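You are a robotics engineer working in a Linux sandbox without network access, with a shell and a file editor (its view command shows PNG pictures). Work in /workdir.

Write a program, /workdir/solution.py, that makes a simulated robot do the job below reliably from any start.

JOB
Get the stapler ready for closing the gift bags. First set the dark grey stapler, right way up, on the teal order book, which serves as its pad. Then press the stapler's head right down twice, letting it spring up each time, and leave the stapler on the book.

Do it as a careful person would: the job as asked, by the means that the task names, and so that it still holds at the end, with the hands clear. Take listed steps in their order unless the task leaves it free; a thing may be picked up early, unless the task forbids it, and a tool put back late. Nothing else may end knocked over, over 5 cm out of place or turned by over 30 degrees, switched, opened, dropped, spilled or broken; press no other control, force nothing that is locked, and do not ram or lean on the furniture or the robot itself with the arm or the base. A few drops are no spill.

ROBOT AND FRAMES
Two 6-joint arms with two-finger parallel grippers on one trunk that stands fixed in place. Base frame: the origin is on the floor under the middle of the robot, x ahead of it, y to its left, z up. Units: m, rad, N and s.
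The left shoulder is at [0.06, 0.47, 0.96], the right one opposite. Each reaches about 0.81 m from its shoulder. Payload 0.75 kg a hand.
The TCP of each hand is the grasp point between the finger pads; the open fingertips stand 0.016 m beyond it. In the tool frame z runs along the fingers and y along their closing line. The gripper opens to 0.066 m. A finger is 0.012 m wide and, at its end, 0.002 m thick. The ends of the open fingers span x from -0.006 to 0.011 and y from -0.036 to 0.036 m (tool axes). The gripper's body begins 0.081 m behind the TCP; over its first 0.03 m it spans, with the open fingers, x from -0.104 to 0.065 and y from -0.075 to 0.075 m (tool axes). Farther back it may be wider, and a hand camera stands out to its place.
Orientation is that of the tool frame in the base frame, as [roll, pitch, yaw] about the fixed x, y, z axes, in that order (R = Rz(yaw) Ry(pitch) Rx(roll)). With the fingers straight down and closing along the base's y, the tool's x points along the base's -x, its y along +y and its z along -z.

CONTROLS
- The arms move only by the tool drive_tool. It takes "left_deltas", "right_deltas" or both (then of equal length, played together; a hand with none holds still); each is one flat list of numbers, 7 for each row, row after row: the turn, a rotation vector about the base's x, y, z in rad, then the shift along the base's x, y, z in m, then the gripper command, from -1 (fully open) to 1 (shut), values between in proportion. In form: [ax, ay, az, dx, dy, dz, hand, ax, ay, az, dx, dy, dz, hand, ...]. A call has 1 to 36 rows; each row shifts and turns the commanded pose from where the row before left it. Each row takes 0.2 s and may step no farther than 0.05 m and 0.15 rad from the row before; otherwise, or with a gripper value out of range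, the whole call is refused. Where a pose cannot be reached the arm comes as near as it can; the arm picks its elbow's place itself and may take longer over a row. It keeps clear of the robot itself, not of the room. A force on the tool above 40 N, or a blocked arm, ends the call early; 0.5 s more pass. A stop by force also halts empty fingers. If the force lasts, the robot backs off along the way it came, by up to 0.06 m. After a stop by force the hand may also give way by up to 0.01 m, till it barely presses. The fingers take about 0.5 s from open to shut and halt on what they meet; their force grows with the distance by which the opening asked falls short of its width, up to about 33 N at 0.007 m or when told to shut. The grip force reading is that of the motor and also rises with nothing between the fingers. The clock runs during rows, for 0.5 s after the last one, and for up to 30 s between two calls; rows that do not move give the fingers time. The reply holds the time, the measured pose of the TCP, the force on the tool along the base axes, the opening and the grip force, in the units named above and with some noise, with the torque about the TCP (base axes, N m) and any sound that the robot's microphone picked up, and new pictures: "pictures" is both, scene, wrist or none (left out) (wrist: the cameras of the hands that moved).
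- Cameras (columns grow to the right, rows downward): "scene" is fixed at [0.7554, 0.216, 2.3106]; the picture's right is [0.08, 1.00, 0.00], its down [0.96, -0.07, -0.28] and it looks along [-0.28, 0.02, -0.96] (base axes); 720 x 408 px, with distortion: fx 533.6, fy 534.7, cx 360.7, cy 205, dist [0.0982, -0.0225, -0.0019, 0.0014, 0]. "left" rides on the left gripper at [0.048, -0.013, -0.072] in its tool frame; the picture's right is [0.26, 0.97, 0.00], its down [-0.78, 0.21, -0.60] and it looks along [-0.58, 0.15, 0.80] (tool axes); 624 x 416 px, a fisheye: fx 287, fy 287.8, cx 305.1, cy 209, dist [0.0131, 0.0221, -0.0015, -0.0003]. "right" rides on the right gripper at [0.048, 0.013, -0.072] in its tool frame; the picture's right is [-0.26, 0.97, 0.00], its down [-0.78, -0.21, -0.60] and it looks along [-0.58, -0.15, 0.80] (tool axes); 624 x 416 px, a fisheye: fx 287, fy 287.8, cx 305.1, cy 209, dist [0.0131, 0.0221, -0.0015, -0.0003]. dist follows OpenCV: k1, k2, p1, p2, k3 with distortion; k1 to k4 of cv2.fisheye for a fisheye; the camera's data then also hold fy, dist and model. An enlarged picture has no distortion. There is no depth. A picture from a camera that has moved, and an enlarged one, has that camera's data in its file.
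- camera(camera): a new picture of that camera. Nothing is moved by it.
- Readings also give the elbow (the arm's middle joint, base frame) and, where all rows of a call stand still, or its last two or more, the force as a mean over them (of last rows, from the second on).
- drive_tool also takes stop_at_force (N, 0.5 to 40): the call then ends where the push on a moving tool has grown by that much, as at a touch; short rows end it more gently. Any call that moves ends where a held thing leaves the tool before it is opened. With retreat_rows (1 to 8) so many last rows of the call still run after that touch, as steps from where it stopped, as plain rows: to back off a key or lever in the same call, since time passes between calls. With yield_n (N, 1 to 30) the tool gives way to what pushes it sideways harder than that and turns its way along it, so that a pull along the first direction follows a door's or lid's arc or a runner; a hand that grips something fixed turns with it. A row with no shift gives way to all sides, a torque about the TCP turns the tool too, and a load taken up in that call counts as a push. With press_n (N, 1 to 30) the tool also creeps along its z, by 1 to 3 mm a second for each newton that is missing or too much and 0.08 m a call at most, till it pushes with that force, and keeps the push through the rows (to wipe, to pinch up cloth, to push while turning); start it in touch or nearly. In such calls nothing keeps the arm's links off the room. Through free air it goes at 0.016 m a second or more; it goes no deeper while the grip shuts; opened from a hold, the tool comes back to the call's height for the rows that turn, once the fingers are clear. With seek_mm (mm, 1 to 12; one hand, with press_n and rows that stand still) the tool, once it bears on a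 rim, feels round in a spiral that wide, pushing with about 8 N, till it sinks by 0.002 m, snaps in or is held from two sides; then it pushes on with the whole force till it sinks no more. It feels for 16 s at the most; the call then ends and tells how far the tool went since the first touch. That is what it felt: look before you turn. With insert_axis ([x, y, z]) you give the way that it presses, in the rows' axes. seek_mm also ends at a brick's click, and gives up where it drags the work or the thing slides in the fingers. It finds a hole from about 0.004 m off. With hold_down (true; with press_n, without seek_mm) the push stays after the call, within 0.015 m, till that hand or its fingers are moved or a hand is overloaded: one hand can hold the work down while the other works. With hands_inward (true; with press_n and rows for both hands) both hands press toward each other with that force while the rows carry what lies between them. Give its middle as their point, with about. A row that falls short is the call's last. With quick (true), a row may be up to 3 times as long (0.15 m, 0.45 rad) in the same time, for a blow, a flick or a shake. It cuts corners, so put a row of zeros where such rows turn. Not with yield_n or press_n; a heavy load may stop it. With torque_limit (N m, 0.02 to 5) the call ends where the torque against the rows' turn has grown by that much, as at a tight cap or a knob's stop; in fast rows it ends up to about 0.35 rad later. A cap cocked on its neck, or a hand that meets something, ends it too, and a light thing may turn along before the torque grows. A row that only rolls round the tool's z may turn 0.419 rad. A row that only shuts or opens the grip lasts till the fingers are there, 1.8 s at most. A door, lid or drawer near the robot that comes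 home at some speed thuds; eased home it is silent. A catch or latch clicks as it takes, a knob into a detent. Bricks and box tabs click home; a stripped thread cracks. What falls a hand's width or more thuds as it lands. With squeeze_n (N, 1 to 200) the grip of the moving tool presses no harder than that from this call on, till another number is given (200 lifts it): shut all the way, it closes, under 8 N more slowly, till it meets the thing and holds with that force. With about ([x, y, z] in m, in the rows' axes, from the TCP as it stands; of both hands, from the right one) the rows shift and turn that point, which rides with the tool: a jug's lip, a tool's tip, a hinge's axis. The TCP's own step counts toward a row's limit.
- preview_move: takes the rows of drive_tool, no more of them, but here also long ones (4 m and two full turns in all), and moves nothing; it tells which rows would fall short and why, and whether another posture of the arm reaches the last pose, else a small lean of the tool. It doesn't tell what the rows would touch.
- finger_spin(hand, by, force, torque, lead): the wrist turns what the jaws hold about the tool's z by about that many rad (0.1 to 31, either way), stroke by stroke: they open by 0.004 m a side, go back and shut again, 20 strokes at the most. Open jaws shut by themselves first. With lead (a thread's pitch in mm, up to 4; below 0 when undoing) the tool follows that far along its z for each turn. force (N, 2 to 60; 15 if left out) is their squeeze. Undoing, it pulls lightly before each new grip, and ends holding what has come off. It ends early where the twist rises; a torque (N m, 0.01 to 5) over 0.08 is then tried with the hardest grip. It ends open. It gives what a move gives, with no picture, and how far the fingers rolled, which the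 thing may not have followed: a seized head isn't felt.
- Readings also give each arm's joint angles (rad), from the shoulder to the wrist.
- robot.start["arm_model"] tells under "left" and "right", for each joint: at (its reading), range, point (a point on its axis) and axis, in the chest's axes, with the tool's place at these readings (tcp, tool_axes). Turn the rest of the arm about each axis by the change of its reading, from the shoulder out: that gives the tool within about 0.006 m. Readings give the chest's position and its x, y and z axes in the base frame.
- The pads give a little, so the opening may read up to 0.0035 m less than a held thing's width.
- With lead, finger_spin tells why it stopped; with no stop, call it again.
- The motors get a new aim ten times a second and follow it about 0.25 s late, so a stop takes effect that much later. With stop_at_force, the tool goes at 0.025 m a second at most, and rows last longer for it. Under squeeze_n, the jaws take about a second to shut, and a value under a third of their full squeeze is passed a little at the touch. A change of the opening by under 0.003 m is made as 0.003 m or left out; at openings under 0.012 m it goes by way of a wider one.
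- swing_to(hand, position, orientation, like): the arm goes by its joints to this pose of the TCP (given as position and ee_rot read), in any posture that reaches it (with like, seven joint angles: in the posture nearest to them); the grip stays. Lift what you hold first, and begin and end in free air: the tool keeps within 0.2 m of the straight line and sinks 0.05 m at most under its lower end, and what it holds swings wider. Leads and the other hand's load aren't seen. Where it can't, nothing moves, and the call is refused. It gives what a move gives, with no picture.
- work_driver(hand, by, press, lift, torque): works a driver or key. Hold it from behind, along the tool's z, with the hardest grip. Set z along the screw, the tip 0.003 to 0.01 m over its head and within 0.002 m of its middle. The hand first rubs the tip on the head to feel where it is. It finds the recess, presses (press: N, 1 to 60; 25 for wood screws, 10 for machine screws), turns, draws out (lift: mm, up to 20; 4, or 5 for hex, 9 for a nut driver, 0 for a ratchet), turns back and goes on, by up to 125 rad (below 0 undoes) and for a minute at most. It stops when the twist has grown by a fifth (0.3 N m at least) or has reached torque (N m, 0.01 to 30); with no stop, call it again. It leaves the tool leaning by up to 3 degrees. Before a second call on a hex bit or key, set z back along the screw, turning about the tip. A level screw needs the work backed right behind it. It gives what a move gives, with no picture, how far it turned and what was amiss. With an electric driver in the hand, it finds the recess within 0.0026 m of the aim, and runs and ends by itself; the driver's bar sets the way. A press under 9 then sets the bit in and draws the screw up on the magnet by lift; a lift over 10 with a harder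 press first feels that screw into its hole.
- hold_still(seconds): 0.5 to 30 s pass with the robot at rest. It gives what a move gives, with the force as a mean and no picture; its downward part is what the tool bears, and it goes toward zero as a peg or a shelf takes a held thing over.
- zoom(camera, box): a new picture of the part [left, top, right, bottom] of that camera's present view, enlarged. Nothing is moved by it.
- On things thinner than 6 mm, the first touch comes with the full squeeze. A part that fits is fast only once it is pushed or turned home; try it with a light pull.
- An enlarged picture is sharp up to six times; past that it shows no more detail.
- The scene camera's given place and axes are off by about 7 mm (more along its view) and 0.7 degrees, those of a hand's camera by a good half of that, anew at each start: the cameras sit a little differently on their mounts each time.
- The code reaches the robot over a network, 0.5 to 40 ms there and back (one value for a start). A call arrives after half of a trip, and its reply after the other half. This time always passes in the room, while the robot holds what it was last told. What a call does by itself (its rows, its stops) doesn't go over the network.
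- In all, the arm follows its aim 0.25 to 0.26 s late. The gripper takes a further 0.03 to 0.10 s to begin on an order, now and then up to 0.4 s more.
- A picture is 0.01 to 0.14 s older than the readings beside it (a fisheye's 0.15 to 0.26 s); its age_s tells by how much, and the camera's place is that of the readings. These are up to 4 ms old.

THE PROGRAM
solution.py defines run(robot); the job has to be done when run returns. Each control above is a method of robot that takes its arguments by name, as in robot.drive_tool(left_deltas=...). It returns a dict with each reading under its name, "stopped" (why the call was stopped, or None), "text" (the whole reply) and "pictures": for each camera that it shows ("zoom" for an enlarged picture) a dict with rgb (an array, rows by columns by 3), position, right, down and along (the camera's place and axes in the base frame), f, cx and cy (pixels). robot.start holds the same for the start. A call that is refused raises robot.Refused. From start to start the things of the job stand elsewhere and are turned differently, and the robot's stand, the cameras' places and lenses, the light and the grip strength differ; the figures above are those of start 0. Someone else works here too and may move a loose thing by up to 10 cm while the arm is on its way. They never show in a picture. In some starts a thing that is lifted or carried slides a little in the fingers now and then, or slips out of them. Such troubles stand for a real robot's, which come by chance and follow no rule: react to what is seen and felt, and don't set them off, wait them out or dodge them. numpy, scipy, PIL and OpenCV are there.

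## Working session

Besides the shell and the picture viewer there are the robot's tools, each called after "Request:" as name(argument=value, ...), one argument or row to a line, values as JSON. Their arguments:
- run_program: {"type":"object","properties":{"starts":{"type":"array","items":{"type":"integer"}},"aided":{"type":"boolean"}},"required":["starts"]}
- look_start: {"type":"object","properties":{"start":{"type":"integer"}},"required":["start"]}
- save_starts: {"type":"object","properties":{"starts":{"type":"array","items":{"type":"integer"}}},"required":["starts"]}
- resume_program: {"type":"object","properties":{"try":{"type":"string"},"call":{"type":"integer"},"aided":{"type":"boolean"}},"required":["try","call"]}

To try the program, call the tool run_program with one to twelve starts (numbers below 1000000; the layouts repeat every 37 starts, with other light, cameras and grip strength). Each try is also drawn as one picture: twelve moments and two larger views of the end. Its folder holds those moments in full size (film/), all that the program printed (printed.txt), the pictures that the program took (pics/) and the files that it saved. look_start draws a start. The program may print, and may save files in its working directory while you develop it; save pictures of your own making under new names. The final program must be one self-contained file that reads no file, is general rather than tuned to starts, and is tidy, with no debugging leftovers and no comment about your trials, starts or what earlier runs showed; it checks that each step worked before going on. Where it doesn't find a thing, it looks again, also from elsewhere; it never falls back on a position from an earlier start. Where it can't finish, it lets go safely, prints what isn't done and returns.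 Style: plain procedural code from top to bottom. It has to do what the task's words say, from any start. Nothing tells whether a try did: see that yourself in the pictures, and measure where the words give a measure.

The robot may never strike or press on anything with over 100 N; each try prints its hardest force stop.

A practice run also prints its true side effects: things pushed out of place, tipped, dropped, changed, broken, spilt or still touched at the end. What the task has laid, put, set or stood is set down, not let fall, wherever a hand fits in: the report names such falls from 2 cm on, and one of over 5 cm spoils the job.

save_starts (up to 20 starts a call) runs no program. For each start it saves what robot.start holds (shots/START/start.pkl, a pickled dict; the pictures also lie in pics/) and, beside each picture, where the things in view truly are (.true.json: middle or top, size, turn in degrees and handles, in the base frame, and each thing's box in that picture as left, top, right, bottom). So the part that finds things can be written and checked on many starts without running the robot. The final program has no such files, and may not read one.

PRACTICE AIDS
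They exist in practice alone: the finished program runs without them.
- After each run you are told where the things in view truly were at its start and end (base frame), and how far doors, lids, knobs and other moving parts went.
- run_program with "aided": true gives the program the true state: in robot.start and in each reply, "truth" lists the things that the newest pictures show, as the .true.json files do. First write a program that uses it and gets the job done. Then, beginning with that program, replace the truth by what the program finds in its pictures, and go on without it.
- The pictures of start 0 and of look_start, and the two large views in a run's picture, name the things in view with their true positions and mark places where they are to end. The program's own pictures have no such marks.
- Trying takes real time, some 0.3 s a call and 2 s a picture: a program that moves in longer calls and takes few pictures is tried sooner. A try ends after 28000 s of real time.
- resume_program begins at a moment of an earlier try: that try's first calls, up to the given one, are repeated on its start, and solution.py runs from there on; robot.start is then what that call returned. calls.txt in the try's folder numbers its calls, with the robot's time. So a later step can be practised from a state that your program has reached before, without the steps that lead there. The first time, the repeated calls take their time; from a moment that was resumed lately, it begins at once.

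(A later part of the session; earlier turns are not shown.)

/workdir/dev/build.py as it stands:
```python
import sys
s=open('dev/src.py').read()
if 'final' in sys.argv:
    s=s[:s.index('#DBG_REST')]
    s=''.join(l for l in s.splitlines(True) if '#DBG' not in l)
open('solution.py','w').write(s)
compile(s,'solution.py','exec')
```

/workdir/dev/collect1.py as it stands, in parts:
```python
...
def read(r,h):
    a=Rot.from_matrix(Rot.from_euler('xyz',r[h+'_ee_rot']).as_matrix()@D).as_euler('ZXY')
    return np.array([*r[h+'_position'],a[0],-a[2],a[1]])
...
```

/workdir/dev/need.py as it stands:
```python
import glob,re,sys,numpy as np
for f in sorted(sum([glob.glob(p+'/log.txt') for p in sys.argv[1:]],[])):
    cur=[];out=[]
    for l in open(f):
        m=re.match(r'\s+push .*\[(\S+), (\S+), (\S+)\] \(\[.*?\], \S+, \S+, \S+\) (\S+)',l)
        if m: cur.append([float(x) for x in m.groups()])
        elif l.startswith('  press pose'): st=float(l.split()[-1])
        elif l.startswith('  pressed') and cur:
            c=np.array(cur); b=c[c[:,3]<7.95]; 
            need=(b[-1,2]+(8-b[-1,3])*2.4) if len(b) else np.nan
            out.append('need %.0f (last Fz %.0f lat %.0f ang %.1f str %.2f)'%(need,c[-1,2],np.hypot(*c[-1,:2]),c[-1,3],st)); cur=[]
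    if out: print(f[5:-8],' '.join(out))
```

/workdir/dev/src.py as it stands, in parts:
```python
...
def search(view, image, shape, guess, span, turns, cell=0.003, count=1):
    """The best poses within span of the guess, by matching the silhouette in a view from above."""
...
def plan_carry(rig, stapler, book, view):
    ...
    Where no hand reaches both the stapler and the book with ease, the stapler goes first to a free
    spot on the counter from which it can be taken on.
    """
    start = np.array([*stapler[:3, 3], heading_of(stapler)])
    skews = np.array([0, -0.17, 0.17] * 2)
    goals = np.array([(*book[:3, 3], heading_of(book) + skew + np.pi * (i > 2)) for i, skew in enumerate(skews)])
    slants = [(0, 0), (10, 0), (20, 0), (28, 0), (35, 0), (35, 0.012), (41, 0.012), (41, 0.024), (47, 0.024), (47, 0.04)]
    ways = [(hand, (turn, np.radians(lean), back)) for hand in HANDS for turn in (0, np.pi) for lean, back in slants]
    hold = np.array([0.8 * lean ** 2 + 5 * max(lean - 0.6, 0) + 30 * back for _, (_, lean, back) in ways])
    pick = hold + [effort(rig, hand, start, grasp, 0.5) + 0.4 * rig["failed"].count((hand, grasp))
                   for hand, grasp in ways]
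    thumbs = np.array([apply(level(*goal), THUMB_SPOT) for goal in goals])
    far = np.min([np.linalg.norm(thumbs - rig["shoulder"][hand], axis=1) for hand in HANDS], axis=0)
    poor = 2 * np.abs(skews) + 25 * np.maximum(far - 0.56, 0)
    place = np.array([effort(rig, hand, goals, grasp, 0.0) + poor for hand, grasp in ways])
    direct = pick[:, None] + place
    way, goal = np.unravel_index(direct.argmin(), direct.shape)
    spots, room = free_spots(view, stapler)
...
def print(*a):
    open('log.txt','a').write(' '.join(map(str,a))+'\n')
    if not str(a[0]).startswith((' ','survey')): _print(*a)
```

```bash
cd /workdir; time python3 dev/t5.py 2>&1 | tail -80
```

```text
0 l20/0 r35/0 far 0.45 str 0.50 tilt 1  
1 l20/0 r35/0 far 0.55 str 0.50 tilt 29  
2 l20/0 r35/0 far 0.55 str 0.50 tilt 27  
3 l28/0 far 0.55 str 0.50 tilt 28  
4 l28/0 far 0.53 str 0.50 tilt 23  
5 l28/0 r28/0 far 0.55 str 0.50 tilt 27  
6 r47/24 far 0.58 str 0.52 tilt 30  =0=> l20/0 r20/0 far 0.52 str 0.50 tilt 19 
7 l20/0 r20/0 far 0.49 str 0.50 tilt 13  
8 l28/0 far 0.54 str 0.50 tilt 26  
9 l10/0 r35/0 far 0.56 str 0.50 tilt 31  =0=> l10/0 r35/0 far 0.56 str 0.50 tilt 30 
10 l10/0 r28/0 far 0.53 str 0.50 tilt 23  
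11 l10/0 r28/0 far 0.54 str 0.50 tilt 26  
12 l35/0 far 0.51 str 0.50 tilt 17  
13 l0/0 r35/0 far 0.49 str 0.50 tilt 14  
14 l35/0 r35/0 far 0.50 str 0.50 tilt 16  
15 l0/0 r35/0 far 0.49 str 0.50 tilt 12  
16 l20/0 r35/0 far 0.53 str 0.50 tilt 23  
17 l35/12 far 0.57 str 0.50 tilt 31  
18 l0/0 r28/0 far 0.51 str 0.50 tilt 18  
19 l28/0 r35/0 far 0.51 str 0.50 tilt 17  
20 l10/0 r35/0 far 0.54 str 0.50 tilt 24  
21 l41/12 r20/0 far 0.50 str 0.49 tilt 17  
22 l35/0 far 0.54 str 0.50 tilt 24  
23 r35/0 far 0.50 str 0.49 tilt 15  
24 l20/0 r28/0 far 0.52 str 0.50 tilt 20  
25 l20/0 r35/0 far 0.51 str 0.50 tilt 19  
26 l0/0 r35/12 far 0.55 str 0.50 tilt 27  
27 r28/0 far 0.49 str 0.49 tilt 14  
28 l28/0 r20/0 far 0.45 str 0.50 tilt 3  
29 l0/0 r35/0 far 0.54 str 0.50 tilt 26  
30 l28/0 r20/0 far 0.53 str 0.50 tilt 23  
31 r41/12 far 0.55 str 0.50 tilt 28  
32 r10/0 far 0.36 str 0.43 tilt 0  
33 l0/0 l28/0 far 0.55 str 0.50 tilt 28  
34 l20/0 far 0.52 str 0.50 tilt 22  
35 l35/0 far 0.50 str 0.50 tilt 16  
36 l0/0 r35/0 far 0.49 str 0.50 tilt 13  
real	0m55.520s
user	0m54.761s
sys	0m0.283s
```

```bash
cd /workdir; python3 - <<'EOF'
import glob,re
for f in sorted(glob.glob('runs/0[012]*/log.txt')):
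    L=open(f).read().split('\n')
    for i,l in enumerate(L):
        m=re.search(r'grasp err \[.*?\] \[(.*?)\] ([\d.]+)',l)
        if m:
            h,le,ro=map(float,m.group(1).split())
            if abs(ro)>9:
                t=[]
                for k in L[i+1:]:
                    if k.startswith('survey'): break
                    mm=re.search(r'( held | placed | slipped ).*?\], [-\d.]+, (\d+), ',k)
                    if mm: t.append(mm.group(1).strip()[0]+mm.group(2))
                print(f[5:-8],h,le,ro,m.group(2),t)
EOF
```

```text
012_start52 -127.0 10.0 20.0 0.583 ['h3', 'h2', 'p7']
012_start66 -120.0 17.0 10.0 0.585 ['h1', 'h3', 'p4']
021_start67 -15.0 34.0 16.0 0.582 ['h11', 'h8', 'h2', 'h4', 'h9', 'p6']
```

```bash
cd /workdir; python3 - <<'EOF'
s=open('dev/src.py').read()
old='''    hold = np.array([0.8 * lean ** 2 + 5 * max(lean - 0.6, 0) + 30 * back for _, (_, lean, back) in ways])
'''
new='''    # Held far from its middle, the stapler may swing down between the fingers.
    hold = np.array([0.8 * lean ** 2 + 5 * max(lean - 0.6, 0) + 30 * back + 120 * max(back - 0.012, 0)
                     for _, (_, lean, back) in ways])
'''
assert old in s
s=s.replace(old,new); open('dev/src.py','w').write(s)
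EOF
python3 dev/build.py
```

```text
(no output)
```

Request:
run_program(
  starts=[80,117,95,105,91,100,86,87,88,89,90,92],
  aided=true,
)

```text
start 80: the program ran to its end; ended at 194 s after 201 calls; force stops 0; side effects: none; picture: runs/024_start80/film.png
truly, at the start (base frame, m): dark grey stapler middle [0.539, 0.069, 0.937], turned 141.0 degrees; teal order book middle [0.49, -0.135, 0.924], turned 3.0 degrees; stapler head middle [0.541, 0.072, 0.952], turned to -0.0 degrees (shut 0.0, open 8.0); folded wrapping sheet middle [0.623, 0.61, 0.923], its own corners [[0.382, 0.638, 0.922], [0.38, 0.693, 0.921], [0.86, 0.707, 0.922], [0.862, 0.651, 0.922]], 47% lying open; wrapping paper sheet middle [0.606, 0.563, 0.92], its own corners [[0.404, 0.849, 0.92], [0.333, 0.344, 0.923], [0.808, 0.277, 0.92], [0.879, 0.782, 0.92]], 100% lying open; wrapping paper sheet middle [0.659, 0.558, 0.92], its own corners [[0.472, 0.896, 0.923], [0.372, 0.299, 0.92], [0.846, 0.22, 0.92], [0.945, 0.817, 0.92]], 100% lying open; pack of cards middle [0.64, -0.15, 0.929], turned -98.0 degrees; toy car middle [0.63, -0.27, 0.951], turned -70.0 degrees; wrapping paper sheet middle [0.635, 0.494, 0.921], its own corners [[0.383, 0.795, 0.92], [0.407, 0.176, 0.925], [0.886, 0.194, 0.92], [0.863, 0.813, 0.921]], 100% lying open; wrapping paper sheet middle [0.625, 0.462, 0.921], its own corners [[0.375, 0.764, 0.92], [0.396, 0.144, 0.92], [0.875, 0.16, 0.92], [0.855, 0.78, 0.921]], 100% lying open
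truly, at the end (base frame, m): dark grey stapler middle [0.486, -0.13, 0.946], turned 2.0 degrees; teal order book middle [0.49, -0.135, 0.924], turned 3.0 degrees; stapler head middle [0.486, -0.134, 0.961], turned to -0.0 degrees (shut 0.0, open 8.0); wrapping paper sheet middle [0.606, 0.563, 0.92], its own corners [[0.404, 0.849, 0.92], [0.333, 0.344, 0.923], [0.808, 0.277, 0.92], [0.879, 0.782, 0.92]], 100% lying open; wrapping paper sheet middle [0.625, 0.462, 0.921], its own corners [[0.375, 0.764, 0.92], [0.396, 0.144, 0.92], [0.875, 0.16, 0.92], [0.855, 0.78, 0.921]], 100% lying open; wrapping paper sheet middle [0.635, 0.494, 0.921], its own corners [[0.383, 0.795, 0.92], [0.407, 0.176, 0.925], [0.886, 0.194, 0.92], [0.863, 0.813, 0.921]], 100% lying open; folded wrapping sheet middle [0.623, 0.61, 0.923], its own corners [[0.382, 0.638, 0.922], [0.38, 0.693, 0.921], [0.86, 0.707, 0.922], [0.862, 0.651, 0.922]], 47% lying open; wrapping paper sheet middle [0.659, 0.558, 0.92], its own corners [[0.472, 0.896, 0.923], [0.372, 0.299, 0.92], [0.846, 0.22, 0.92], [0.945, 0.817, 0.92]], 100% lying open
truly, parts that move: stapler head turns from 0 (shut) to 8 (open) degrees: -0 at the start, -0 to 8 on the way, -0 at the end; top counter unit drawer slides from 0 (shut) to 455 (open) mm: 0 at the start, 0 to 0 on the way, 0 at the end
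Done: the stapler stands on the book and its head was pressed twice.

start 117: the program ran to its end; ended at 194 s after 202 calls; force stops 0; side effects: none; picture: runs/024_start117/film.png
truly, at the start (base frame, m): dark grey stapler middle [0.539, 0.069, 0.937], turned 141.0 degrees; teal order book middle [0.49, -0.135, 0.924], turned 3.0 degrees; stapler head middle [0.542, 0.072, 0.952], turned to -0.0 degrees (shut 0.0, open 8.0); folded wrapping sheet middle [0.623, 0.61, 0.923], its own corners [[0.382, 0.638, 0.922], [0.38, 0.693, 0.921], [0.86, 0.707, 0.922], [0.862, 0.651, 0.922]], 47% lying open; wrapping paper sheet middle [0.606, 0.563, 0.92], its own corners [[0.404, 0.849, 0.92], [0.333, 0.344, 0.923], [0.808, 0.277, 0.92], [0.879, 0.782, 0.92]], 100% lying open; wrapping paper sheet middle [0.659, 0.558, 0.92], its own corners [[0.472, 0.896, 0.923], [0.372, 0.299, 0.92], [0.846, 0.22, 0.92], [0.946, 0.817, 0.92]], 100% lying open; pack of cards middle [0.64, -0.15, 0.929], turned -98.0 degrees; wrapping paper sheet middle [0.635, 0.494, 0.921], its own corners [[0.383, 0.795, 0.92], [0.407, 0.176, 0.925], [0.886, 0.194, 0.92], [0.863, 0.813, 0.921]], 100% lying open; toy car middle [0.63, -0.27, 0.951], turned -70.0 degrees; wrapping paper sheet middle [0.625, 0.462, 0.921], its own corners [[0.375, 0.764, 0.92], [0.396, 0.144, 0.92], [0.875, 0.16, 0.92], [0.855, 0.78, 0.921]], 100% lying open
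truly, at the end (base frame, m): dark grey stapler middle [0.491, -0.124, 0.946], turned 3.0 degrees; teal order book middle [0.49, -0.135, 0.924], turned 3.0 degrees; stapler head middle [0.492, -0.128, 0.961], turned to -0.0 degrees (shut 0.0, open 8.0); wrapping paper sheet middle [0.606, 0.563, 0.92], its own corners [[0.404, 0.849, 0.92], [0.333, 0.344, 0.923], [0.808, 0.277, 0.92], [0.879, 0.782, 0.92]], 100% lying open; wrapping paper sheet middle [0.625, 0.462, 0.921], its own corners [[0.375, 0.764, 0.92], [0.396, 0.144, 0.92], [0.875, 0.16, 0.92], [0.855, 0.78, 0.921]], 100% lying open; folded wrapping sheet middle [0.623, 0.61, 0.923], its own corners [[0.382, 0.638, 0.922], [0.38, 0.693, 0.921], [0.86, 0.707, 0.922], [0.862, 0.651, 0.922]], 47% lying open; wrapping paper sheet middle [0.635, 0.494, 0.921], its own corners [[0.383, 0.795, 0.92], [0.407, 0.176, 0.925], [0.886, 0.194, 0.92], [0.863, 0.813, 0.921]], 100% lying open; wrapping paper sheet middle [0.659, 0.558, 0.92], its own corners [[0.472, 0.896, 0.923], [0.372, 0.299, 0.92], [0.846, 0.22, 0.92], [0.946, 0.817, 0.92]], 100% lying open
truly, parts that move: stapler head turns from 0 (shut) to 8 (open) degrees: -0 at the start, -0 to 8 on the way, -0 at the end; top counter unit drawer slides from 0 (shut) to 455 (open) mm: 0 at the start, 0 to 0 on the way, 0 at the end
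Done: the stapler stands on the book and its head was pressed twice.

start 95: the program ran to its end; ended at 204 s after 208 calls; force stops 0; side effects: none; picture: runs/024_start95/film.png
truly, at the start (base frame, m): dark grey stapler middle [0.566, 0.024, 0.937], turned -155.0 degrees; teal order book middle [0.419, -0.192, 0.924], turned -21.0 degrees; stapler head middle [0.564, 0.028, 0.952], turned to -0.0 degrees (shut 0.0, open 8.0); folded wrapping sheet middle [0.623, 0.61, 0.923], its own corners [[0.382, 0.638, 0.922], [0.38, 0.693, 0.921], [0.86, 0.707, 0.922], [0.862, 0.651, 0.922]], 47% lying open; wrapping paper sheet middle [0.606, 0.563, 0.92], its own corners [[0.404, 0.849, 0.92], [0.333, 0.344, 0.923], [0.808, 0.277, 0.92], [0.879, 0.782, 0.92]], 100% lying open; toy car middle [0.63, -0.27, 0.951], turned -70.0 degrees; pack of cards middle [0.64, -0.15, 0.929], turned -98.0 degrees; wrapping paper sheet middle [0.659, 0.558, 0.92], its own corners [[0.472, 0.896, 0.923], [0.372, 0.299, 0.92], [0.846, 0.22, 0.92], [0.945, 0.817, 0.92]], 100% lying open; wrapping paper sheet middle [0.635, 0.494, 0.921], its own corners [[0.383, 0.795, 0.92], [0.407, 0.176, 0.925], [0.886, 0.194, 0.92], [0.863, 0.813, 0.921]], 100% lying open; wrapping paper sheet middle [0.625, 0.462, 0.921], its own corners [[0.375, 0.764, 0.92], [0.396, 0.144, 0.92], [0.875, 0.16, 0.92], [0.855, 0.78, 0.921]], 100% lying open
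truly, at the end (base frame, m): dark grey stapler middle [0.422, -0.189, 0.946], turned 160.0 degrees; teal order book middle [0.419, -0.192, 0.924], turned -21.0 degrees; stapler head middle [0.423, -0.186, 0.961], turned to -0.0 degrees (shut 0.0, open 8.0); wrapping paper sheet middle [0.606, 0.563, 0.92], its own corners [[0.404, 0.849, 0.92], [0.333, 0.344, 0.923], [0.808, 0.277, 0.92], [0.879, 0.782, 0.92]], 100% lying open; wrapping paper sheet middle [0.625, 0.462, 0.921], its own corners [[0.375, 0.764, 0.92], [0.396, 0.144, 0.92], [0.875, 0.16, 0.92], [0.855, 0.78, 0.921]], 100% lying open; folded wrapping sheet middle [0.623, 0.61, 0.923], its own corners [[0.382, 0.638, 0.922], [0.38, 0.693, 0.921], [0.86, 0.707, 0.922], [0.862, 0.651, 0.922]], 47% lying open; wrapping paper sheet middle [0.635, 0.494, 0.921], its own corners [[0.383, 0.795, 0.92], [0.407, 0.176, 0.925], [0.886, 0.194, 0.92], [0.863, 0.813, 0.921]], 100% lying open; wrapping paper sheet middle [0.659, 0.558, 0.92], its own corners [[0.472, 0.896, 0.923], [0.372, 0.299, 0.92], [0.846, 0.22, 0.92], [0.945, 0.817, 0.92]], 100% lying open
truly, parts that move: stapler head turns from 0 (shut) to 8 (open) degrees: -0 at the start, -0 to 8 on the way, -0 at the end
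The stapler could not be taken where it had been seen; looking again.
Done: the stapler stands on the book and its head was pressed twice.

start 105: the program ran to its end; ended at 147 s after 141 calls; force stops 0; side effects: none; picture: runs/024_start105/film.png
truly, at the start (base frame, m): dark grey stapler middle [0.431, 0.116, 0.937], turned -40.0 degrees; teal order book middle [0.519, -0.082, 0.924], turned -29.0 degrees; stapler head middle [0.428, 0.113, 0.952], turned to -0.0 degrees (shut 0.0, open 8.0); toy car middle [0.68, -0.12, 0.951], turned -70.0 degrees
truly, at the end (base frame, m): dark grey stapler middle [0.526, -0.075, 0.946], turned -28.0 degrees; teal order book middle [0.519, -0.082, 0.924], turned -29.0 degrees; stapler head middle [0.524, -0.079, 0.961], turned to -0.0 degrees (shut 0.0, open 8.0)
truly, parts that move: stapler head turns from 0 (shut) to 8 (open) degrees: -0 at the start, -0 to 8 on the way, -0 at the end; top counter unit drawer slides from 0 (shut) to 455 (open) mm: 0 at the start, 0 to 0 on the way, 0 at the end
The stapler could not be taken where it had been seen; looking again.
Done: the stapler stands on the book and its head was pressed twice.

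start 91: the program ran to its end; ended at 158 s after 156 calls; force stops 0; side effects: none; picture: runs/024_start91/film.png
truly, at the start (base frame, m): dark grey stapler middle [0.581, 0.15, 0.937], turned -176.0 degrees; teal order book middle [0.441, -0.022, 0.924], turned -149.0 degrees; stapler head middle [0.581, 0.154, 0.952], turned to -0.0 degrees (shut 0.0, open 8.0); wrapping paper sheet middle [0.606, 0.713, 0.92], its own corners [[0.404, 0.999, 0.92], [0.333, 0.494, 0.923], [0.808, 0.427, 0.92], [0.879, 0.932, 0.92]], 100% lying open; folded wrapping sheet middle [0.623, 0.76, 0.923], its own corners [[0.382, 0.788, 0.922], [0.38, 0.843, 0.921], [0.86, 0.857, 0.922], [0.862, 0.801, 0.922]], 47% lying open; toy car middle [0.63, -0.12, 0.951], turned -70.0 degrees; pack of cards middle [0.64, 0.0, 0.929], turned -98.0 degrees; wrapping paper sheet middle [0.635, 0.644, 0.921], its own corners [[0.383, 0.945, 0.92], [0.407, 0.326, 0.925], [0.886, 0.344, 0.92], [0.863, 0.963, 0.921]], 100% lying open; wrapping paper sheet middle [0.625, 0.612, 0.921], its own corners [[0.375, 0.914, 0.92], [0.396, 0.294, 0.92], [0.875, 0.31, 0.92], [0.855, 0.93, 0.921]], 100% lying open; wrapping paper sheet middle [0.659, 0.708, 0.92], its own corners [[0.472, 1.046, 0.923], [0.372, 0.449, 0.92], [0.846, 0.37, 0.92], [0.945, 0.967, 0.92]], 100% lying open
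truly, at the end (base frame, m): dark grey stapler middle [0.452, -0.031, 0.946], turned -150.0 degrees; teal order book middle [0.442, -0.022, 0.924], turned -149.0 degrees; stapler head middle [0.45, -0.028, 0.961], turned to -0.0 degrees (shut 0.0, open 8.0); wrapping paper sheet middle [0.625, 0.612, 0.921], its own corners [[0.375, 0.914, 0.92], [0.396, 0.294, 0.92], [0.875, 0.31, 0.92], [0.855, 0.93, 0.921]], 100% lying open; wrapping paper sheet middle [0.635, 0.644, 0.921], its own corners [[0.383, 0.945, 0.92], [0.407, 0.326, 0.925], [0.886, 0.344, 0.92], [0.863, 0.963, 0.921]], 100% lying open; wrapping paper sheet middle [0.606, 0.713, 0.92], its own corners [[0.404, 0.999, 0.92], [0.333, 0.494, 0.923], [0.808, 0.427, 0.92], [0.879, 0.932, 0.92]], 100% lying open
truly, parts that move: stapler head turns from 0 (shut) to 8 (open) degrees: -0 at the start, -0 to 8 on the way, -0 at the end; top counter unit drawer slides from 0 (shut) to 455 (open) mm: 0 at the start, 0 to 0 on the way, 0 at the end
The stapler could not be taken where it had been seen; looking again.
Done: the stapler stands on the book and its head was pressed twice.

start 100: the program ran to its end; ended at 186 s after 193 calls; force stops 0; side effects: none; picture: runs/024_start100/film.png
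truly, at the start (base frame, m): dark grey stapler middle [0.426, 0.141, 0.937], turned -143.0 degrees; teal order book middle [0.501, -0.061, 0.924], turned -35.0 degrees; stapler head middle [0.424, 0.144, 0.952], turned to -0.0 degrees (shut 0.0, open 8.0); toy car middle [0.68, -0.12, 0.951], turned -70.0 degrees; pack of cards middle [0.69, 0.0, 0.929], turned -98.0 degrees
truly, at the end (base frame, m): dark grey stapler middle [0.506, -0.047, 0.946], turned -34.0 degrees; teal order book middle [0.501, -0.061, 0.924], turned -35.0 degrees; stapler head middle [0.503, -0.05, 0.961], turned to -0.0 degrees (shut 0.0, open 8.0)
truly, parts that move: stapler head turns from 0 (shut) to 8 (open) degrees: -0 at the start, -0 to 8 on the way, -0 at the end; top counter unit drawer slides from 0 (shut) to 455 (open) mm: 0 at the start, 0 to 0 on the way, 0 at the end
Done: the stapler stands on the book and its head was pressed twice.

start 86: the program ran to its end; ended at 197 s after 200 calls; force stops 0; side effects: none; picture: runs/024_start86/film.png
truly, at the start (base frame, m): dark grey stapler middle [0.618, 0.209, 0.937], turned 94.0 degrees; teal order book middle [0.402, -0.029, 0.924], turned -16.0 degrees; stapler head middle [0.622, 0.209, 0.952], turned to -0.0 degrees (shut 0.0, open 8.0)
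truly, at the end (base frame, m): dark grey stapler middle [0.404, -0.032, 0.946], turned -17.0 degrees; teal order book middle [0.402, -0.029, 0.924], turned -16.0 degrees; stapler head middle [0.403, -0.036, 0.961], turned to -0.0 degrees (shut 0.0, open 8.0); wrapping paper sheet middle [0.625, 0.562, 0.921], its own corners [[0.375, 0.864, 0.92], [0.396, 0.244, 0.92], [0.875, 0.26, 0.92], [0.855, 0.88, 0.921]], 100% lying open; wrapping paper sheet middle [0.606, 0.663, 0.92], its own corners [[0.404, 0.949, 0.92], [0.333, 0.444, 0.923], [0.808, 0.377, 0.92], [0.879, 0.882, 0.92]], 100% lying open; wrapping paper sheet middle [0.635, 0.594, 0.921], its own corners [[0.383, 0.895, 0.92], [0.407, 0.276, 0.925], [0.886, 0.294, 0.92], [0.863, 0.913, 0.921]], 100% lying open
truly, parts that move: stapler head turns from 0 (shut) to 8 (open) degrees: -0 at the start, -0 to 8 on the way, -0 at the end; top counter unit drawer slides from 0 (shut) to 455 (open) mm: 0 at the start, 0 to 0 on the way, 0 at the end
The stapler slipped from the fingers; looking for it.
The stapler slipped from the fingers; looking for it.
Done: the stapler stands on the book and its head was pressed twice.

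start 87: the program ran to its end; ended at 208 s after 216 calls; force stops 0; side effects: none; picture: runs/024_start87/film.png
truly, at the start (base frame, m): dark grey stapler middle [0.417, 0.112, 0.937], turned -48.0 degrees; teal order book middle [0.396, -0.052, 0.924], turned 103.0 degrees; stapler head middle [0.414, 0.109, 0.952], turned to -0.0 degrees (shut 0.0, open 8.0); toy car middle [0.58, -0.12, 0.951], turned -70.0 degrees; pack of cards middle [0.59, 0.0, 0.929], turned -98.0 degrees
truly, at the end (base frame, m): dark grey stapler middle [0.4, -0.052, 0.946], turned -77.0 degrees; teal order book middle [0.396, -0.052, 0.924], turned 103.0 degrees; stapler head middle [0.396, -0.053, 0.961], turned to -0.0 degrees (shut 0.0, open 8.0); wrapping paper sheet middle [0.575, 0.612, 0.921], its own corners [[0.325, 0.914, 0.92], [0.346, 0.294, 0.92], [0.825, 0.31, 0.92], [0.805, 0.93, 0.921]], 100% lying open; wrapping paper sheet middle [0.585, 0.644, 0.921], its own corners [[0.333, 0.945, 0.92], [0.357, 0.326, 0.925], [0.836, 0.344, 0.92], [0.813, 0.963, 0.921]], 100% lying open; wrapping paper sheet middle [0.556, 0.713, 0.92], its own corners [[0.354, 0.999, 0.92], [0.283, 0.494, 0.923], [0.758, 0.427, 0.92], [0.829, 0.932, 0.92]], 100% lying open; folded wrapping sheet middle [0.573, 0.76, 0.923], its own corners [[0.332, 0.788, 0.922], [0.33, 0.843, 0.921], [0.81, 0.857, 0.922], [0.812, 0.801, 0.922]], 47% lying open; wrapping paper sheet middle [0.609, 0.708, 0.92], its own corners [[0.422, 1.046, 0.923], [0.322, 0.449, 0.92], [0.796, 0.37, 0.92], [0.895, 0.967, 0.92]], 100% lying open
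truly, parts that move: stapler head turns from 0 (shut) to 8 (open) degrees: -0 at the start, -0 to 8 on the way, -0 at the end
The stapler slipped from the fingers; looking for it.
Done: the stapler stands on the book and its head was pressed twice.

start 88: the program ran to its end; ended at 198 s after 201 calls; force stops 0; side effects: none; picture: runs/024_start88/film.png
truly, at the start (base frame, m): dark grey stapler middle [0.477, 0.087, 0.937], turned 108.0 degrees; teal order book middle [0.412, -0.135, 0.924], turned -151.0 degrees; stapler head middle [0.481, 0.088, 0.952], turned to -0.0 degrees (shut 0.0, open 8.0); wrapping paper sheet middle [0.606, 0.663, 0.92], its own corners [[0.404, 0.949, 0.92], [0.333, 0.444, 0.923], [0.808, 0.377, 0.92], [0.88, 0.882, 0.92]], 100% lying open; folded wrapping sheet middle [0.623, 0.71, 0.923], its own corners [[0.382, 0.738, 0.922], [0.38, 0.793, 0.921], [0.86, 0.807, 0.922], [0.862, 0.751, 0.922]], 47% lying open; wrapping paper sheet middle [0.635, 0.594, 0.921], its own corners [[0.383, 0.895, 0.92], [0.407, 0.276, 0.925], [0.887, 0.294, 0.92], [0.863, 0.913, 0.921]], 100% lying open; wrapping paper sheet middle [0.625, 0.562, 0.921], its own corners [[0.375, 0.864, 0.92], [0.396, 0.244, 0.92], [0.875, 0.26, 0.92], [0.855, 0.88, 0.921]], 100% lying open; wrapping paper sheet middle [0.659, 0.658, 0.92], its own corners [[0.472, 0.996, 0.923], [0.372, 0.399, 0.92], [0.846, 0.32, 0.92], [0.946, 0.917, 0.92]], 100% lying open; toy car middle [0.63, -0.17, 0.951], turned -70.0 degrees; pack of cards middle [0.64, -0.05, 0.929], turned -98.0 degrees
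truly, at the end (base frame, m): dark grey stapler middle [0.406, -0.12, 0.946], turned 26.0 degrees; teal order book middle [0.412, -0.135, 0.924], turned -151.0 degrees; stapler head middle [0.407, -0.123, 0.961], turned to -0.0 degrees (shut 0.0, open 8.0); wrapping paper sheet middle [0.625, 0.562, 0.921], its own corners [[0.375, 0.864, 0.92], [0.396, 0.244, 0.92], [0.875, 0.26, 0.92], [0.855, 0.88, 0.921]], 100% lying open; wrapping paper sheet middle [0.635, 0.594, 0.921], its own corners [[0.383, 0.895, 0.92], [0.407, 0.276, 0.925], [0.887, 0.294, 0.92], [0.863, 0.913, 0.921]], 100% lying open
truly, parts that move: stapler head turns from 0 (shut) to 8 (open) degrees: -0 at the start, -0 to 8 on the way, -0 at the end; top counter unit drawer slides from 0 (shut) to 455 (open) mm: 0 at the start, 0 to 0 on the way, 0 at the end
Done: the stapler stands on the book and its head was pressed twice.

start 89: the program ran to its end; ended at 213 s after 219 calls; force stops 0; side effects: none; picture: runs/024_start89/film.png
truly, at the start (base frame, m): dark grey stapler middle [0.53, 0.104, 0.937], turned 144.0 degrees; teal order book middle [0.434, -0.086, 0.924], turned -68.0 degrees; stapler head middle [0.532, 0.107, 0.952], turned to -0.0 degrees (shut 0.0, open 8.0); toy car middle [0.63, -0.17, 0.951], turned -70.0 degrees; pack of cards middle [0.64, -0.05, 0.929], turned -98.0 degrees
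truly, at the end (base frame, m): dark grey stapler middle [0.433, -0.093, 0.946], turned -69.0 degrees; teal order book middle [0.434, -0.086, 0.924], turned -68.0 degrees; stapler head middle [0.429, -0.095, 0.961], turned to -0.0 degrees (shut 0.0, open 8.0); wrapping paper sheet middle [0.625, 0.562, 0.921], its own corners [[0.375, 0.864, 0.92], [0.396, 0.244, 0.92], [0.875, 0.26, 0.92], [0.855, 0.88, 0.921]], 100% lying open; wrapping paper sheet middle [0.606, 0.663, 0.92], its own corners [[0.404, 0.949, 0.92], [0.333, 0.444, 0.923], [0.808, 0.377, 0.92], [0.879, 0.882, 0.92]], 100% lying open; wrapping paper sheet middle [0.635, 0.594, 0.921], its own corners [[0.383, 0.895, 0.92], [0.407, 0.276, 0.925], [0.886, 0.294, 0.92], [0.863, 0.913, 0.921]], 100% lying open
truly, parts that move: stapler head turns from 0 (shut) to 8 (open) degrees: -0 at the start, -0 to 8 on the way, -0 at the end; top counter unit drawer slides from 0 (shut) to 455 (open) mm: 0 at the start, 0 to 0 on the way, 0 at the end
The stapler could not be taken where it had been seen; looking again.
Done: the stapler stands on the book and its head was pressed twice.

start 90: the program ran to its end; ended at 199 s after 214 calls; force stops 0; side effects: none; picture: runs/024_start90/film.png
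truly, at the start (base frame, m): dark grey stapler middle [0.481, 0.113, 0.937], turned -74.0 degrees; teal order book middle [0.413, -0.13, 0.924], turned 180.0 degrees; stapler head middle [0.477, 0.112, 0.952], turned to -0.0 degrees (shut 0.0, open 8.0); toy car middle [0.63, -0.17, 0.951], turned -70.0 degrees; pack of cards middle [0.64, -0.05, 0.929], turned -98.0 degrees
truly, at the end (base frame, m): dark grey stapler middle [0.42, -0.132, 0.946], turned 178.0 degrees; teal order book middle [0.414, -0.13, 0.924], turned 180.0 degrees; stapler head middle [0.421, -0.128, 0.961], turned to -0.0 degrees (shut 0.0, open 8.0); wrapping paper sheet middle [0.625, 0.562, 0.921], its own corners [[0.375, 0.864, 0.92], [0.396, 0.244, 0.92], [0.875, 0.26, 0.92], [0.855, 0.88, 0.921]], 100% lying open; wrapping paper sheet middle [0.635, 0.594, 0.921], its own corners [[0.383, 0.895, 0.92], [0.407, 0.276, 0.925], [0.887, 0.294, 0.92], [0.863, 0.913, 0.921]], 100% lying open
truly, parts that move: stapler head turns from 0 (shut) to 8 (open) degrees: -0 at the start, -0 to 8 on the way, -0 at the end; top counter unit drawer slides from 0 (shut) to 455 (open) mm: 0 at the start, 0 to 0 on the way, 0 at the end
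Done: the stapler stands on the book and its head was pressed twice.

start 92: the program ran to its end; ended at 182 s after 179 calls; force stops 1, the hardest at 46 N; side effects: none; picture: runs/024_start92/film.png
truly, at the start (base frame, m): dark grey stapler middle [0.387, 0.164, 0.937], turned 148.0 degrees; teal order book middle [0.375, -0.121, 0.924], turned -178.0 degrees; stapler head middle [0.389, 0.167, 0.952], turned to -0.0 degrees (shut 0.0, open 8.0); pack of cards middle [0.59, -0.05, 0.929], turned -98.0 degrees; toy car middle [0.58, -0.17, 0.951], turned -70.0 degrees
truly, at the end (base frame, m): dark grey stapler middle [0.373, -0.122, 0.946], turned -178.0 degrees; teal order book middle [0.375, -0.121, 0.924], turned -178.0 degrees; stapler head middle [0.373, -0.118, 0.961], turned to -0.0 degrees (shut 0.0, open 8.0); wrapping paper sheet middle [0.575, 0.562, 0.921], its own corners [[0.325, 0.864, 0.92], [0.346, 0.244, 0.92], [0.825, 0.26, 0.92], [0.805, 0.88, 0.921]], 100% lying open; wrapping paper sheet middle [0.556, 0.663, 0.92], its own corners [[0.354, 0.949, 0.92], [0.283, 0.444, 0.923], [0.758, 0.377, 0.92], [0.83, 0.882, 0.92]], 100% lying open; wrapping paper sheet middle [0.585, 0.594, 0.921], its own corners [[0.333, 0.895, 0.92], [0.357, 0.276, 0.925], [0.837, 0.294, 0.92], [0.813, 0.913, 0.921]], 100% lying open; folded wrapping sheet middle [0.573, 0.71, 0.923], its own corners [[0.332, 0.738, 0.922], [0.33, 0.793, 0.921], [0.81, 0.807, 0.922], [0.812, 0.751, 0.922]], 47% lying open; wrapping paper sheet middle [0.609, 0.658, 0.92], its own corners [[0.422, 0.996, 0.923], [0.322, 0.399, 0.92], [0.796, 0.32, 0.92], [0.896, 0.917, 0.92]], 100% lying open
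truly, parts that move: stapler head turns from 0 (shut) to 8 (open) degrees: -0 at the start, -0 to 8 on the way, -0 at the end
Done: the stapler stands on the book and its head was pressed twice.
```

```bash
cd /workdir; python3 dev/need.py 'runs/024*'; for f in runs/024*/log.txt; do echo -n "${f:9:8} "; grep " held " $f | sed -E 's/.*\], [-0-9.]+, ([0-9]+), (0\.[0-9]+)\).*/\2 \1/' | awk '{printf "%d/%d ", ($1-0.92)*1000+0.5, $2}'; echo; done; grep -h "grasp err" runs/024*/log.txt; grep "pressed" runs/024*/log.txt | grep -v Done | cut -c10-; grep -B2 "could not be taken" runs/024*/log.txt | cut -c10-150
```

```text
024_start100 need nan (last Fz 33 lat 10 ang 8.0 str 0.50) need nan (last Fz 33 lat 11 ang 8.0 str 0.52)
024_start105 need nan (last Fz 32 lat 9 ang 8.0 str 0.52) need nan (last Fz 34 lat 11 ang 8.0 str 0.52)
024_start117 need 31 (last Fz 36 lat 9 ang 8.0 str 0.50) need 32 (last Fz 36 lat 11 ang 8.0 str 0.50)
024_start80 need 30 (last Fz 36 lat 9 ang 8.0 str 0.50) need nan (last Fz 35 lat 10 ang 8.0 str 0.50)
024_start86 need 32 (last Fz 36 lat 9 ang 8.0 str 0.50) need 31 (last Fz 35 lat 9 ang 8.0 str 0.50)
024_start87 need 29 (last Fz 34 lat 9 ang 8.0 str 0.50) need 30 (last Fz 35 lat 9 ang 8.0 str 0.50)
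024_start88 need nan (last Fz 34 lat 7 ang 8.0 str 0.50) need nan (last Fz 37 lat 8 ang 8.0 str 0.50)
024_start89 need nan (last Fz 37 lat 7 ang 8.0 str 0.50) need nan (last Fz 35 lat 7 ang 8.0 str 0.50)
024_start90 need 29 (last Fz 34 lat 9 ang 8.0 str 0.50) need 31 (last Fz 34 lat 6 ang 8.0 str 0.49)
024_start91 need 32 (last Fz 35 lat 6 ang 8.0 str 0.52) need 31 (last Fz 34 lat 11 ang 8.0 str 0.54)
024_start92 need 32 (last Fz 37 lat 8 ang 8.0 str 0.50) need 32 (last Fz 35 lat 9 ang 8.0 str 0.49)
024_start95 need nan (last Fz 35 lat 4 ang 8.0 str 0.50) need 28 (last Fz 35 lat 12 ang 8.0 str 0.50)
start100 36/0 42/3 38/5 32/6 30/6 29/7 29/7 28/7 27/7 26/6 31/0 9/2 36/2 31/2 35/2 32/2 34/1 35/2 
start105 31/1 32/1 33/1 35/2 33/2 32/2 31/3 
start117 37/1 38/1 34/1 27/12 33/10 34/8 35/7 45/7 32/7 30/7 27/8 27/7 29/1 22/1 35/2 34/2 33/1 35/1 34/2 33/2 34/2 40/1 
start80/ 34/0 33/2 37/2 34/2 34/2 34/2 32/3 33/4 34/5 28/7 25/9 22/11 32/0 18/2 31/2 36/1 32/2 33/1 35/1 33/1 33/2 40/1 
start86/ 33/0 -919/28 29/1 31/0 -919/62 -919/64 36/1 36/0 34/1 33/1 33/1 43/1 32/3 29/2 32/1 32/2 30/2 29/3 
start87/ 4/0 -919/33 30/0 27/1 35/1 35/1 8/0 37/0 14/2 31/2 30/2 33/2 32/1 30/1 30/1 30/2 
start88/ 29/1 23/1 28/3 25/4 22/5 22/6 25/7 37/6 36/5 30/6 29/0 7/2 35/2 31/2 38/2 36/2 32/3 34/4 33/4 33/4 
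start89/ 36/0 34/1 36/1 34/2 36/2 34/2 32/4 34/4 32/5 31/6 30/8 32/0 29/1 26/3 27/3 16/5 25/4 23/4 20/4 
start90/ 34/0 38/2 34/3 34/5 34/6 35/7 39/7 42/8 33/8 34/8 36/7 28/1 39/0 37/1 36/1 36/2 35/3 36/3 35/3 
start91/ 30/0 21/1 33/1 31/0 31/0 34/0 41/1 43/2 33/2 32/3 
start92/ 32/0 45/0 40/1 32/1 33/1 29/0 6/3 28/3 36/2 34/2 35/1 33/1 35/1 34/1 36/0 
start95/ 27/3 27/2 31/2 33/1 31/0 31/1 31/1 27/1 29/2 29/1 25/2 34/1 33/2 32/2 32/2 32/2 30/2 
  grasp err [ 2.5 -3.7 -3.3 -0.4 -2.8  0.4] [-54.  -3.   0.] 0.547
  grasp err [-2.9 -3.3 -1.1 -0.4 -1.2 -0.5] [61. 34. -0.] 0.563
  grasp err [ 0.6 -1.7  0.2 -2.5  0.3 -0.1] [34. 41. -0.] 0.583
  grasp err [-1.2 -0.3 -0.6 -0.4  0.   0.3] [ 50.  10. -22.] 0.584
  grasp err [-0.4 -0.7  0.1 -0.2 -0.8  0. ] [90. 34.  0.] 0.548
  grasp err [ 1.9  2.5 -0.5  0.4 -1.1 -0.9] [ 51.  -1. -23.] 0.580
  grasp err [ 0.8  2.9 -1.   0.1  0.2  0.2] [88. 28.  0.] 0.551
  grasp err [-0.1 -0.2 -1.4  0.   1.8  1.5] [ 4. 37.  2.] 0.535
  grasp err [ 0.9 -0.4  0.6 -0.  -0.2 -0.5] [-6. 35. -0.] 0.536
  grasp err [-4.1  3.5 -0.3  0.2  1.3 -0.6] [-24.  36.  -1.] 0.522
  grasp err [ 1.6  0.7 -3.2  0.1  0.1 -0.4] [-138.    0.   -0.] 0.543
  grasp err [-0.5  0.2  2.4  0.6 -0.2  0.3] [-139.   -0.    0.] 0.543
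  grasp err [ 0.5  1.6  0.3  0.1 -0.5  0.3] [45. 35.  0.] 0.555
  grasp err [ 2.9  1.4 -2.   0.3  0.6  0.1] [18. 29.  0.] 0.546
  grasp err [ 1.2  3.7  0.7 -0.2  0.1 -0.2] [71. 28. -0.] 0.569
  grasp err [-1.3  0.6 -2.8  0.2 -0.1  0.3] [44. 10. -1.] 0.580
  grasp err [ 1.9  2.2  2.6  0.2 -0.1 -0.1] [91. 28. -0.] 0.565
  grasp err [ 2.7 -0.2 -1.4 -0.3 -0.7  0.2] [16. 27.  0.] 0.533
  grasp err [ 1.4 -1.  -0.3 -0.3  0.  -0.1] [59. 28. -0.] 0.559
  grasp err [ 0.2 -0.8 -5.2 -0.1 -0.7 -0.5] [-91.  27.  -1.] 0.547
  grasp err [ 0.9 -0.3 -1.6 -0.6  1.4 -0.1] [-122.    1.   -0.] 0.497
  grasp err [-0.8 -0.  -0.8  0.3 -0.   0.2] [75. 28.  0.] 0.561
  grasp err [-0.6  1.7 -0.1 -0.2  1.3 -5. ] [-64.  51.   5.] 0.586
  grasp err [-0.5  0.7  0.8  0.3  0.2  0.1] [61. 20.  0.] 0.533
start100/log.txt:  pressed sunk 15.4 give -0.01 went True touch 15.0
start100/log.txt:  pressed sunk 14.5 give 0.02 went True touch 16.0
start105/log.txt:  pressed sunk 12.8 give 0.01 went True touch 18.9
start105/log.txt:  pressed sunk 14.7 give 0.02 went True touch 16.8
start117/log.txt:  pressed sunk 15.4 give 0.04 went True touch 15.3
start117/log.txt:  pressed sunk 14.8 give 0.09 went True touch 14.8
start80/log.txt:  pressed sunk 14.8 give 0.00 went True touch 16.2
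start80/log.txt:  pressed sunk 15.2 give 0.05 went True touch 15.7
start86/log.txt:  pressed sunk 16.8 give 0.00 went True touch 14.1
start86/log.txt:  pressed sunk 15.5 give 0.09 went True touch 14.3
start87/log.txt:  pressed sunk 15.6 give 0.06 went True touch 13.2
start87/log.txt:  pressed sunk 14.3 give 0.00 went True touch 13.0
start88/log.txt:  pressed sunk 12.9 give 0.01 went True touch 14.0
start88/log.txt:  pressed sunk 13.0 give 0.02 went True touch 14.2
start89/log.txt:  pressed sunk 14.2 give 0.00 went True touch 13.0
start89/log.txt:  pressed sunk 15.1 give 0.00 went True touch 17.4
start90/log.txt:  pressed sunk 16.3 give 0.08 went True touch 10.6
start90/log.txt:  pressed sunk 15.0 give 0.00 went True touch 10.7
start91/log.txt:  pressed sunk 16.2 give 0.00 went True touch 11.4
start91/log.txt:  pressed sunk 15.4 give 0.00 went True touch 14.3
start92/log.txt:  pressed sunk 16.4 give 0.13 went True touch 10.9
start92/log.txt:  pressed sunk 16.5 give -0.07 went True touch 11.2
start95/log.txt:  pressed sunk 14.5 give 0.05 went True touch 16.3
start95/log.txt:  pressed sunk 15.4 give 0.04 went True touch 13.7
start105/log.txt-  v004 first        1.6  10.1  -6.8   2.6   3.3  -2.0 sh 0.98 n 230 o 0.48 
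start105/log.txt-  v005 again       -0.7   0.9  -0.3  -0.1   0.1   0.2 sh 0.07 n 14  
start105/log.txt:The stapler could not be taken where it had been seen; looking again.

start89/log.txt-  v005 again       -2.5  -0.0   0.0   0.3   0.2   0.1 sh 1.00 n 220  
start89/log.txt-  v006 again        0.9  -2.3  -7.1  -1.8   0.1  -8.7 sh 0.45 n 94  
start89/log.txt:The stapler could not be taken where it had been seen; looking again.

start91/log.txt-  v004 first       -6.0   1.0  -4.7   1.9  -1.6  -0.8 sh 0.98 n 203 o 1.25 
start91/log.txt-  v005 again        3.3  -0.7  -3.2   0.0  -0.6   0.2 sh 0.05 n 7  
start91/log.txt:The stapler could not be taken where it had been seen; looking again.

start95/log.txt-  v004 first        1.4   4.5  -5.1   2.5  -1.5  -0.4 sh 1.00 n 215 o 1.29 
start95/log.txt-  v005 again        1.6   4.1   0.4   0.1  -0.3  -3.1 sh 0.15 n 30  
start95/log.txt:The stapler could not be taken where it had been seen; looking again.
```

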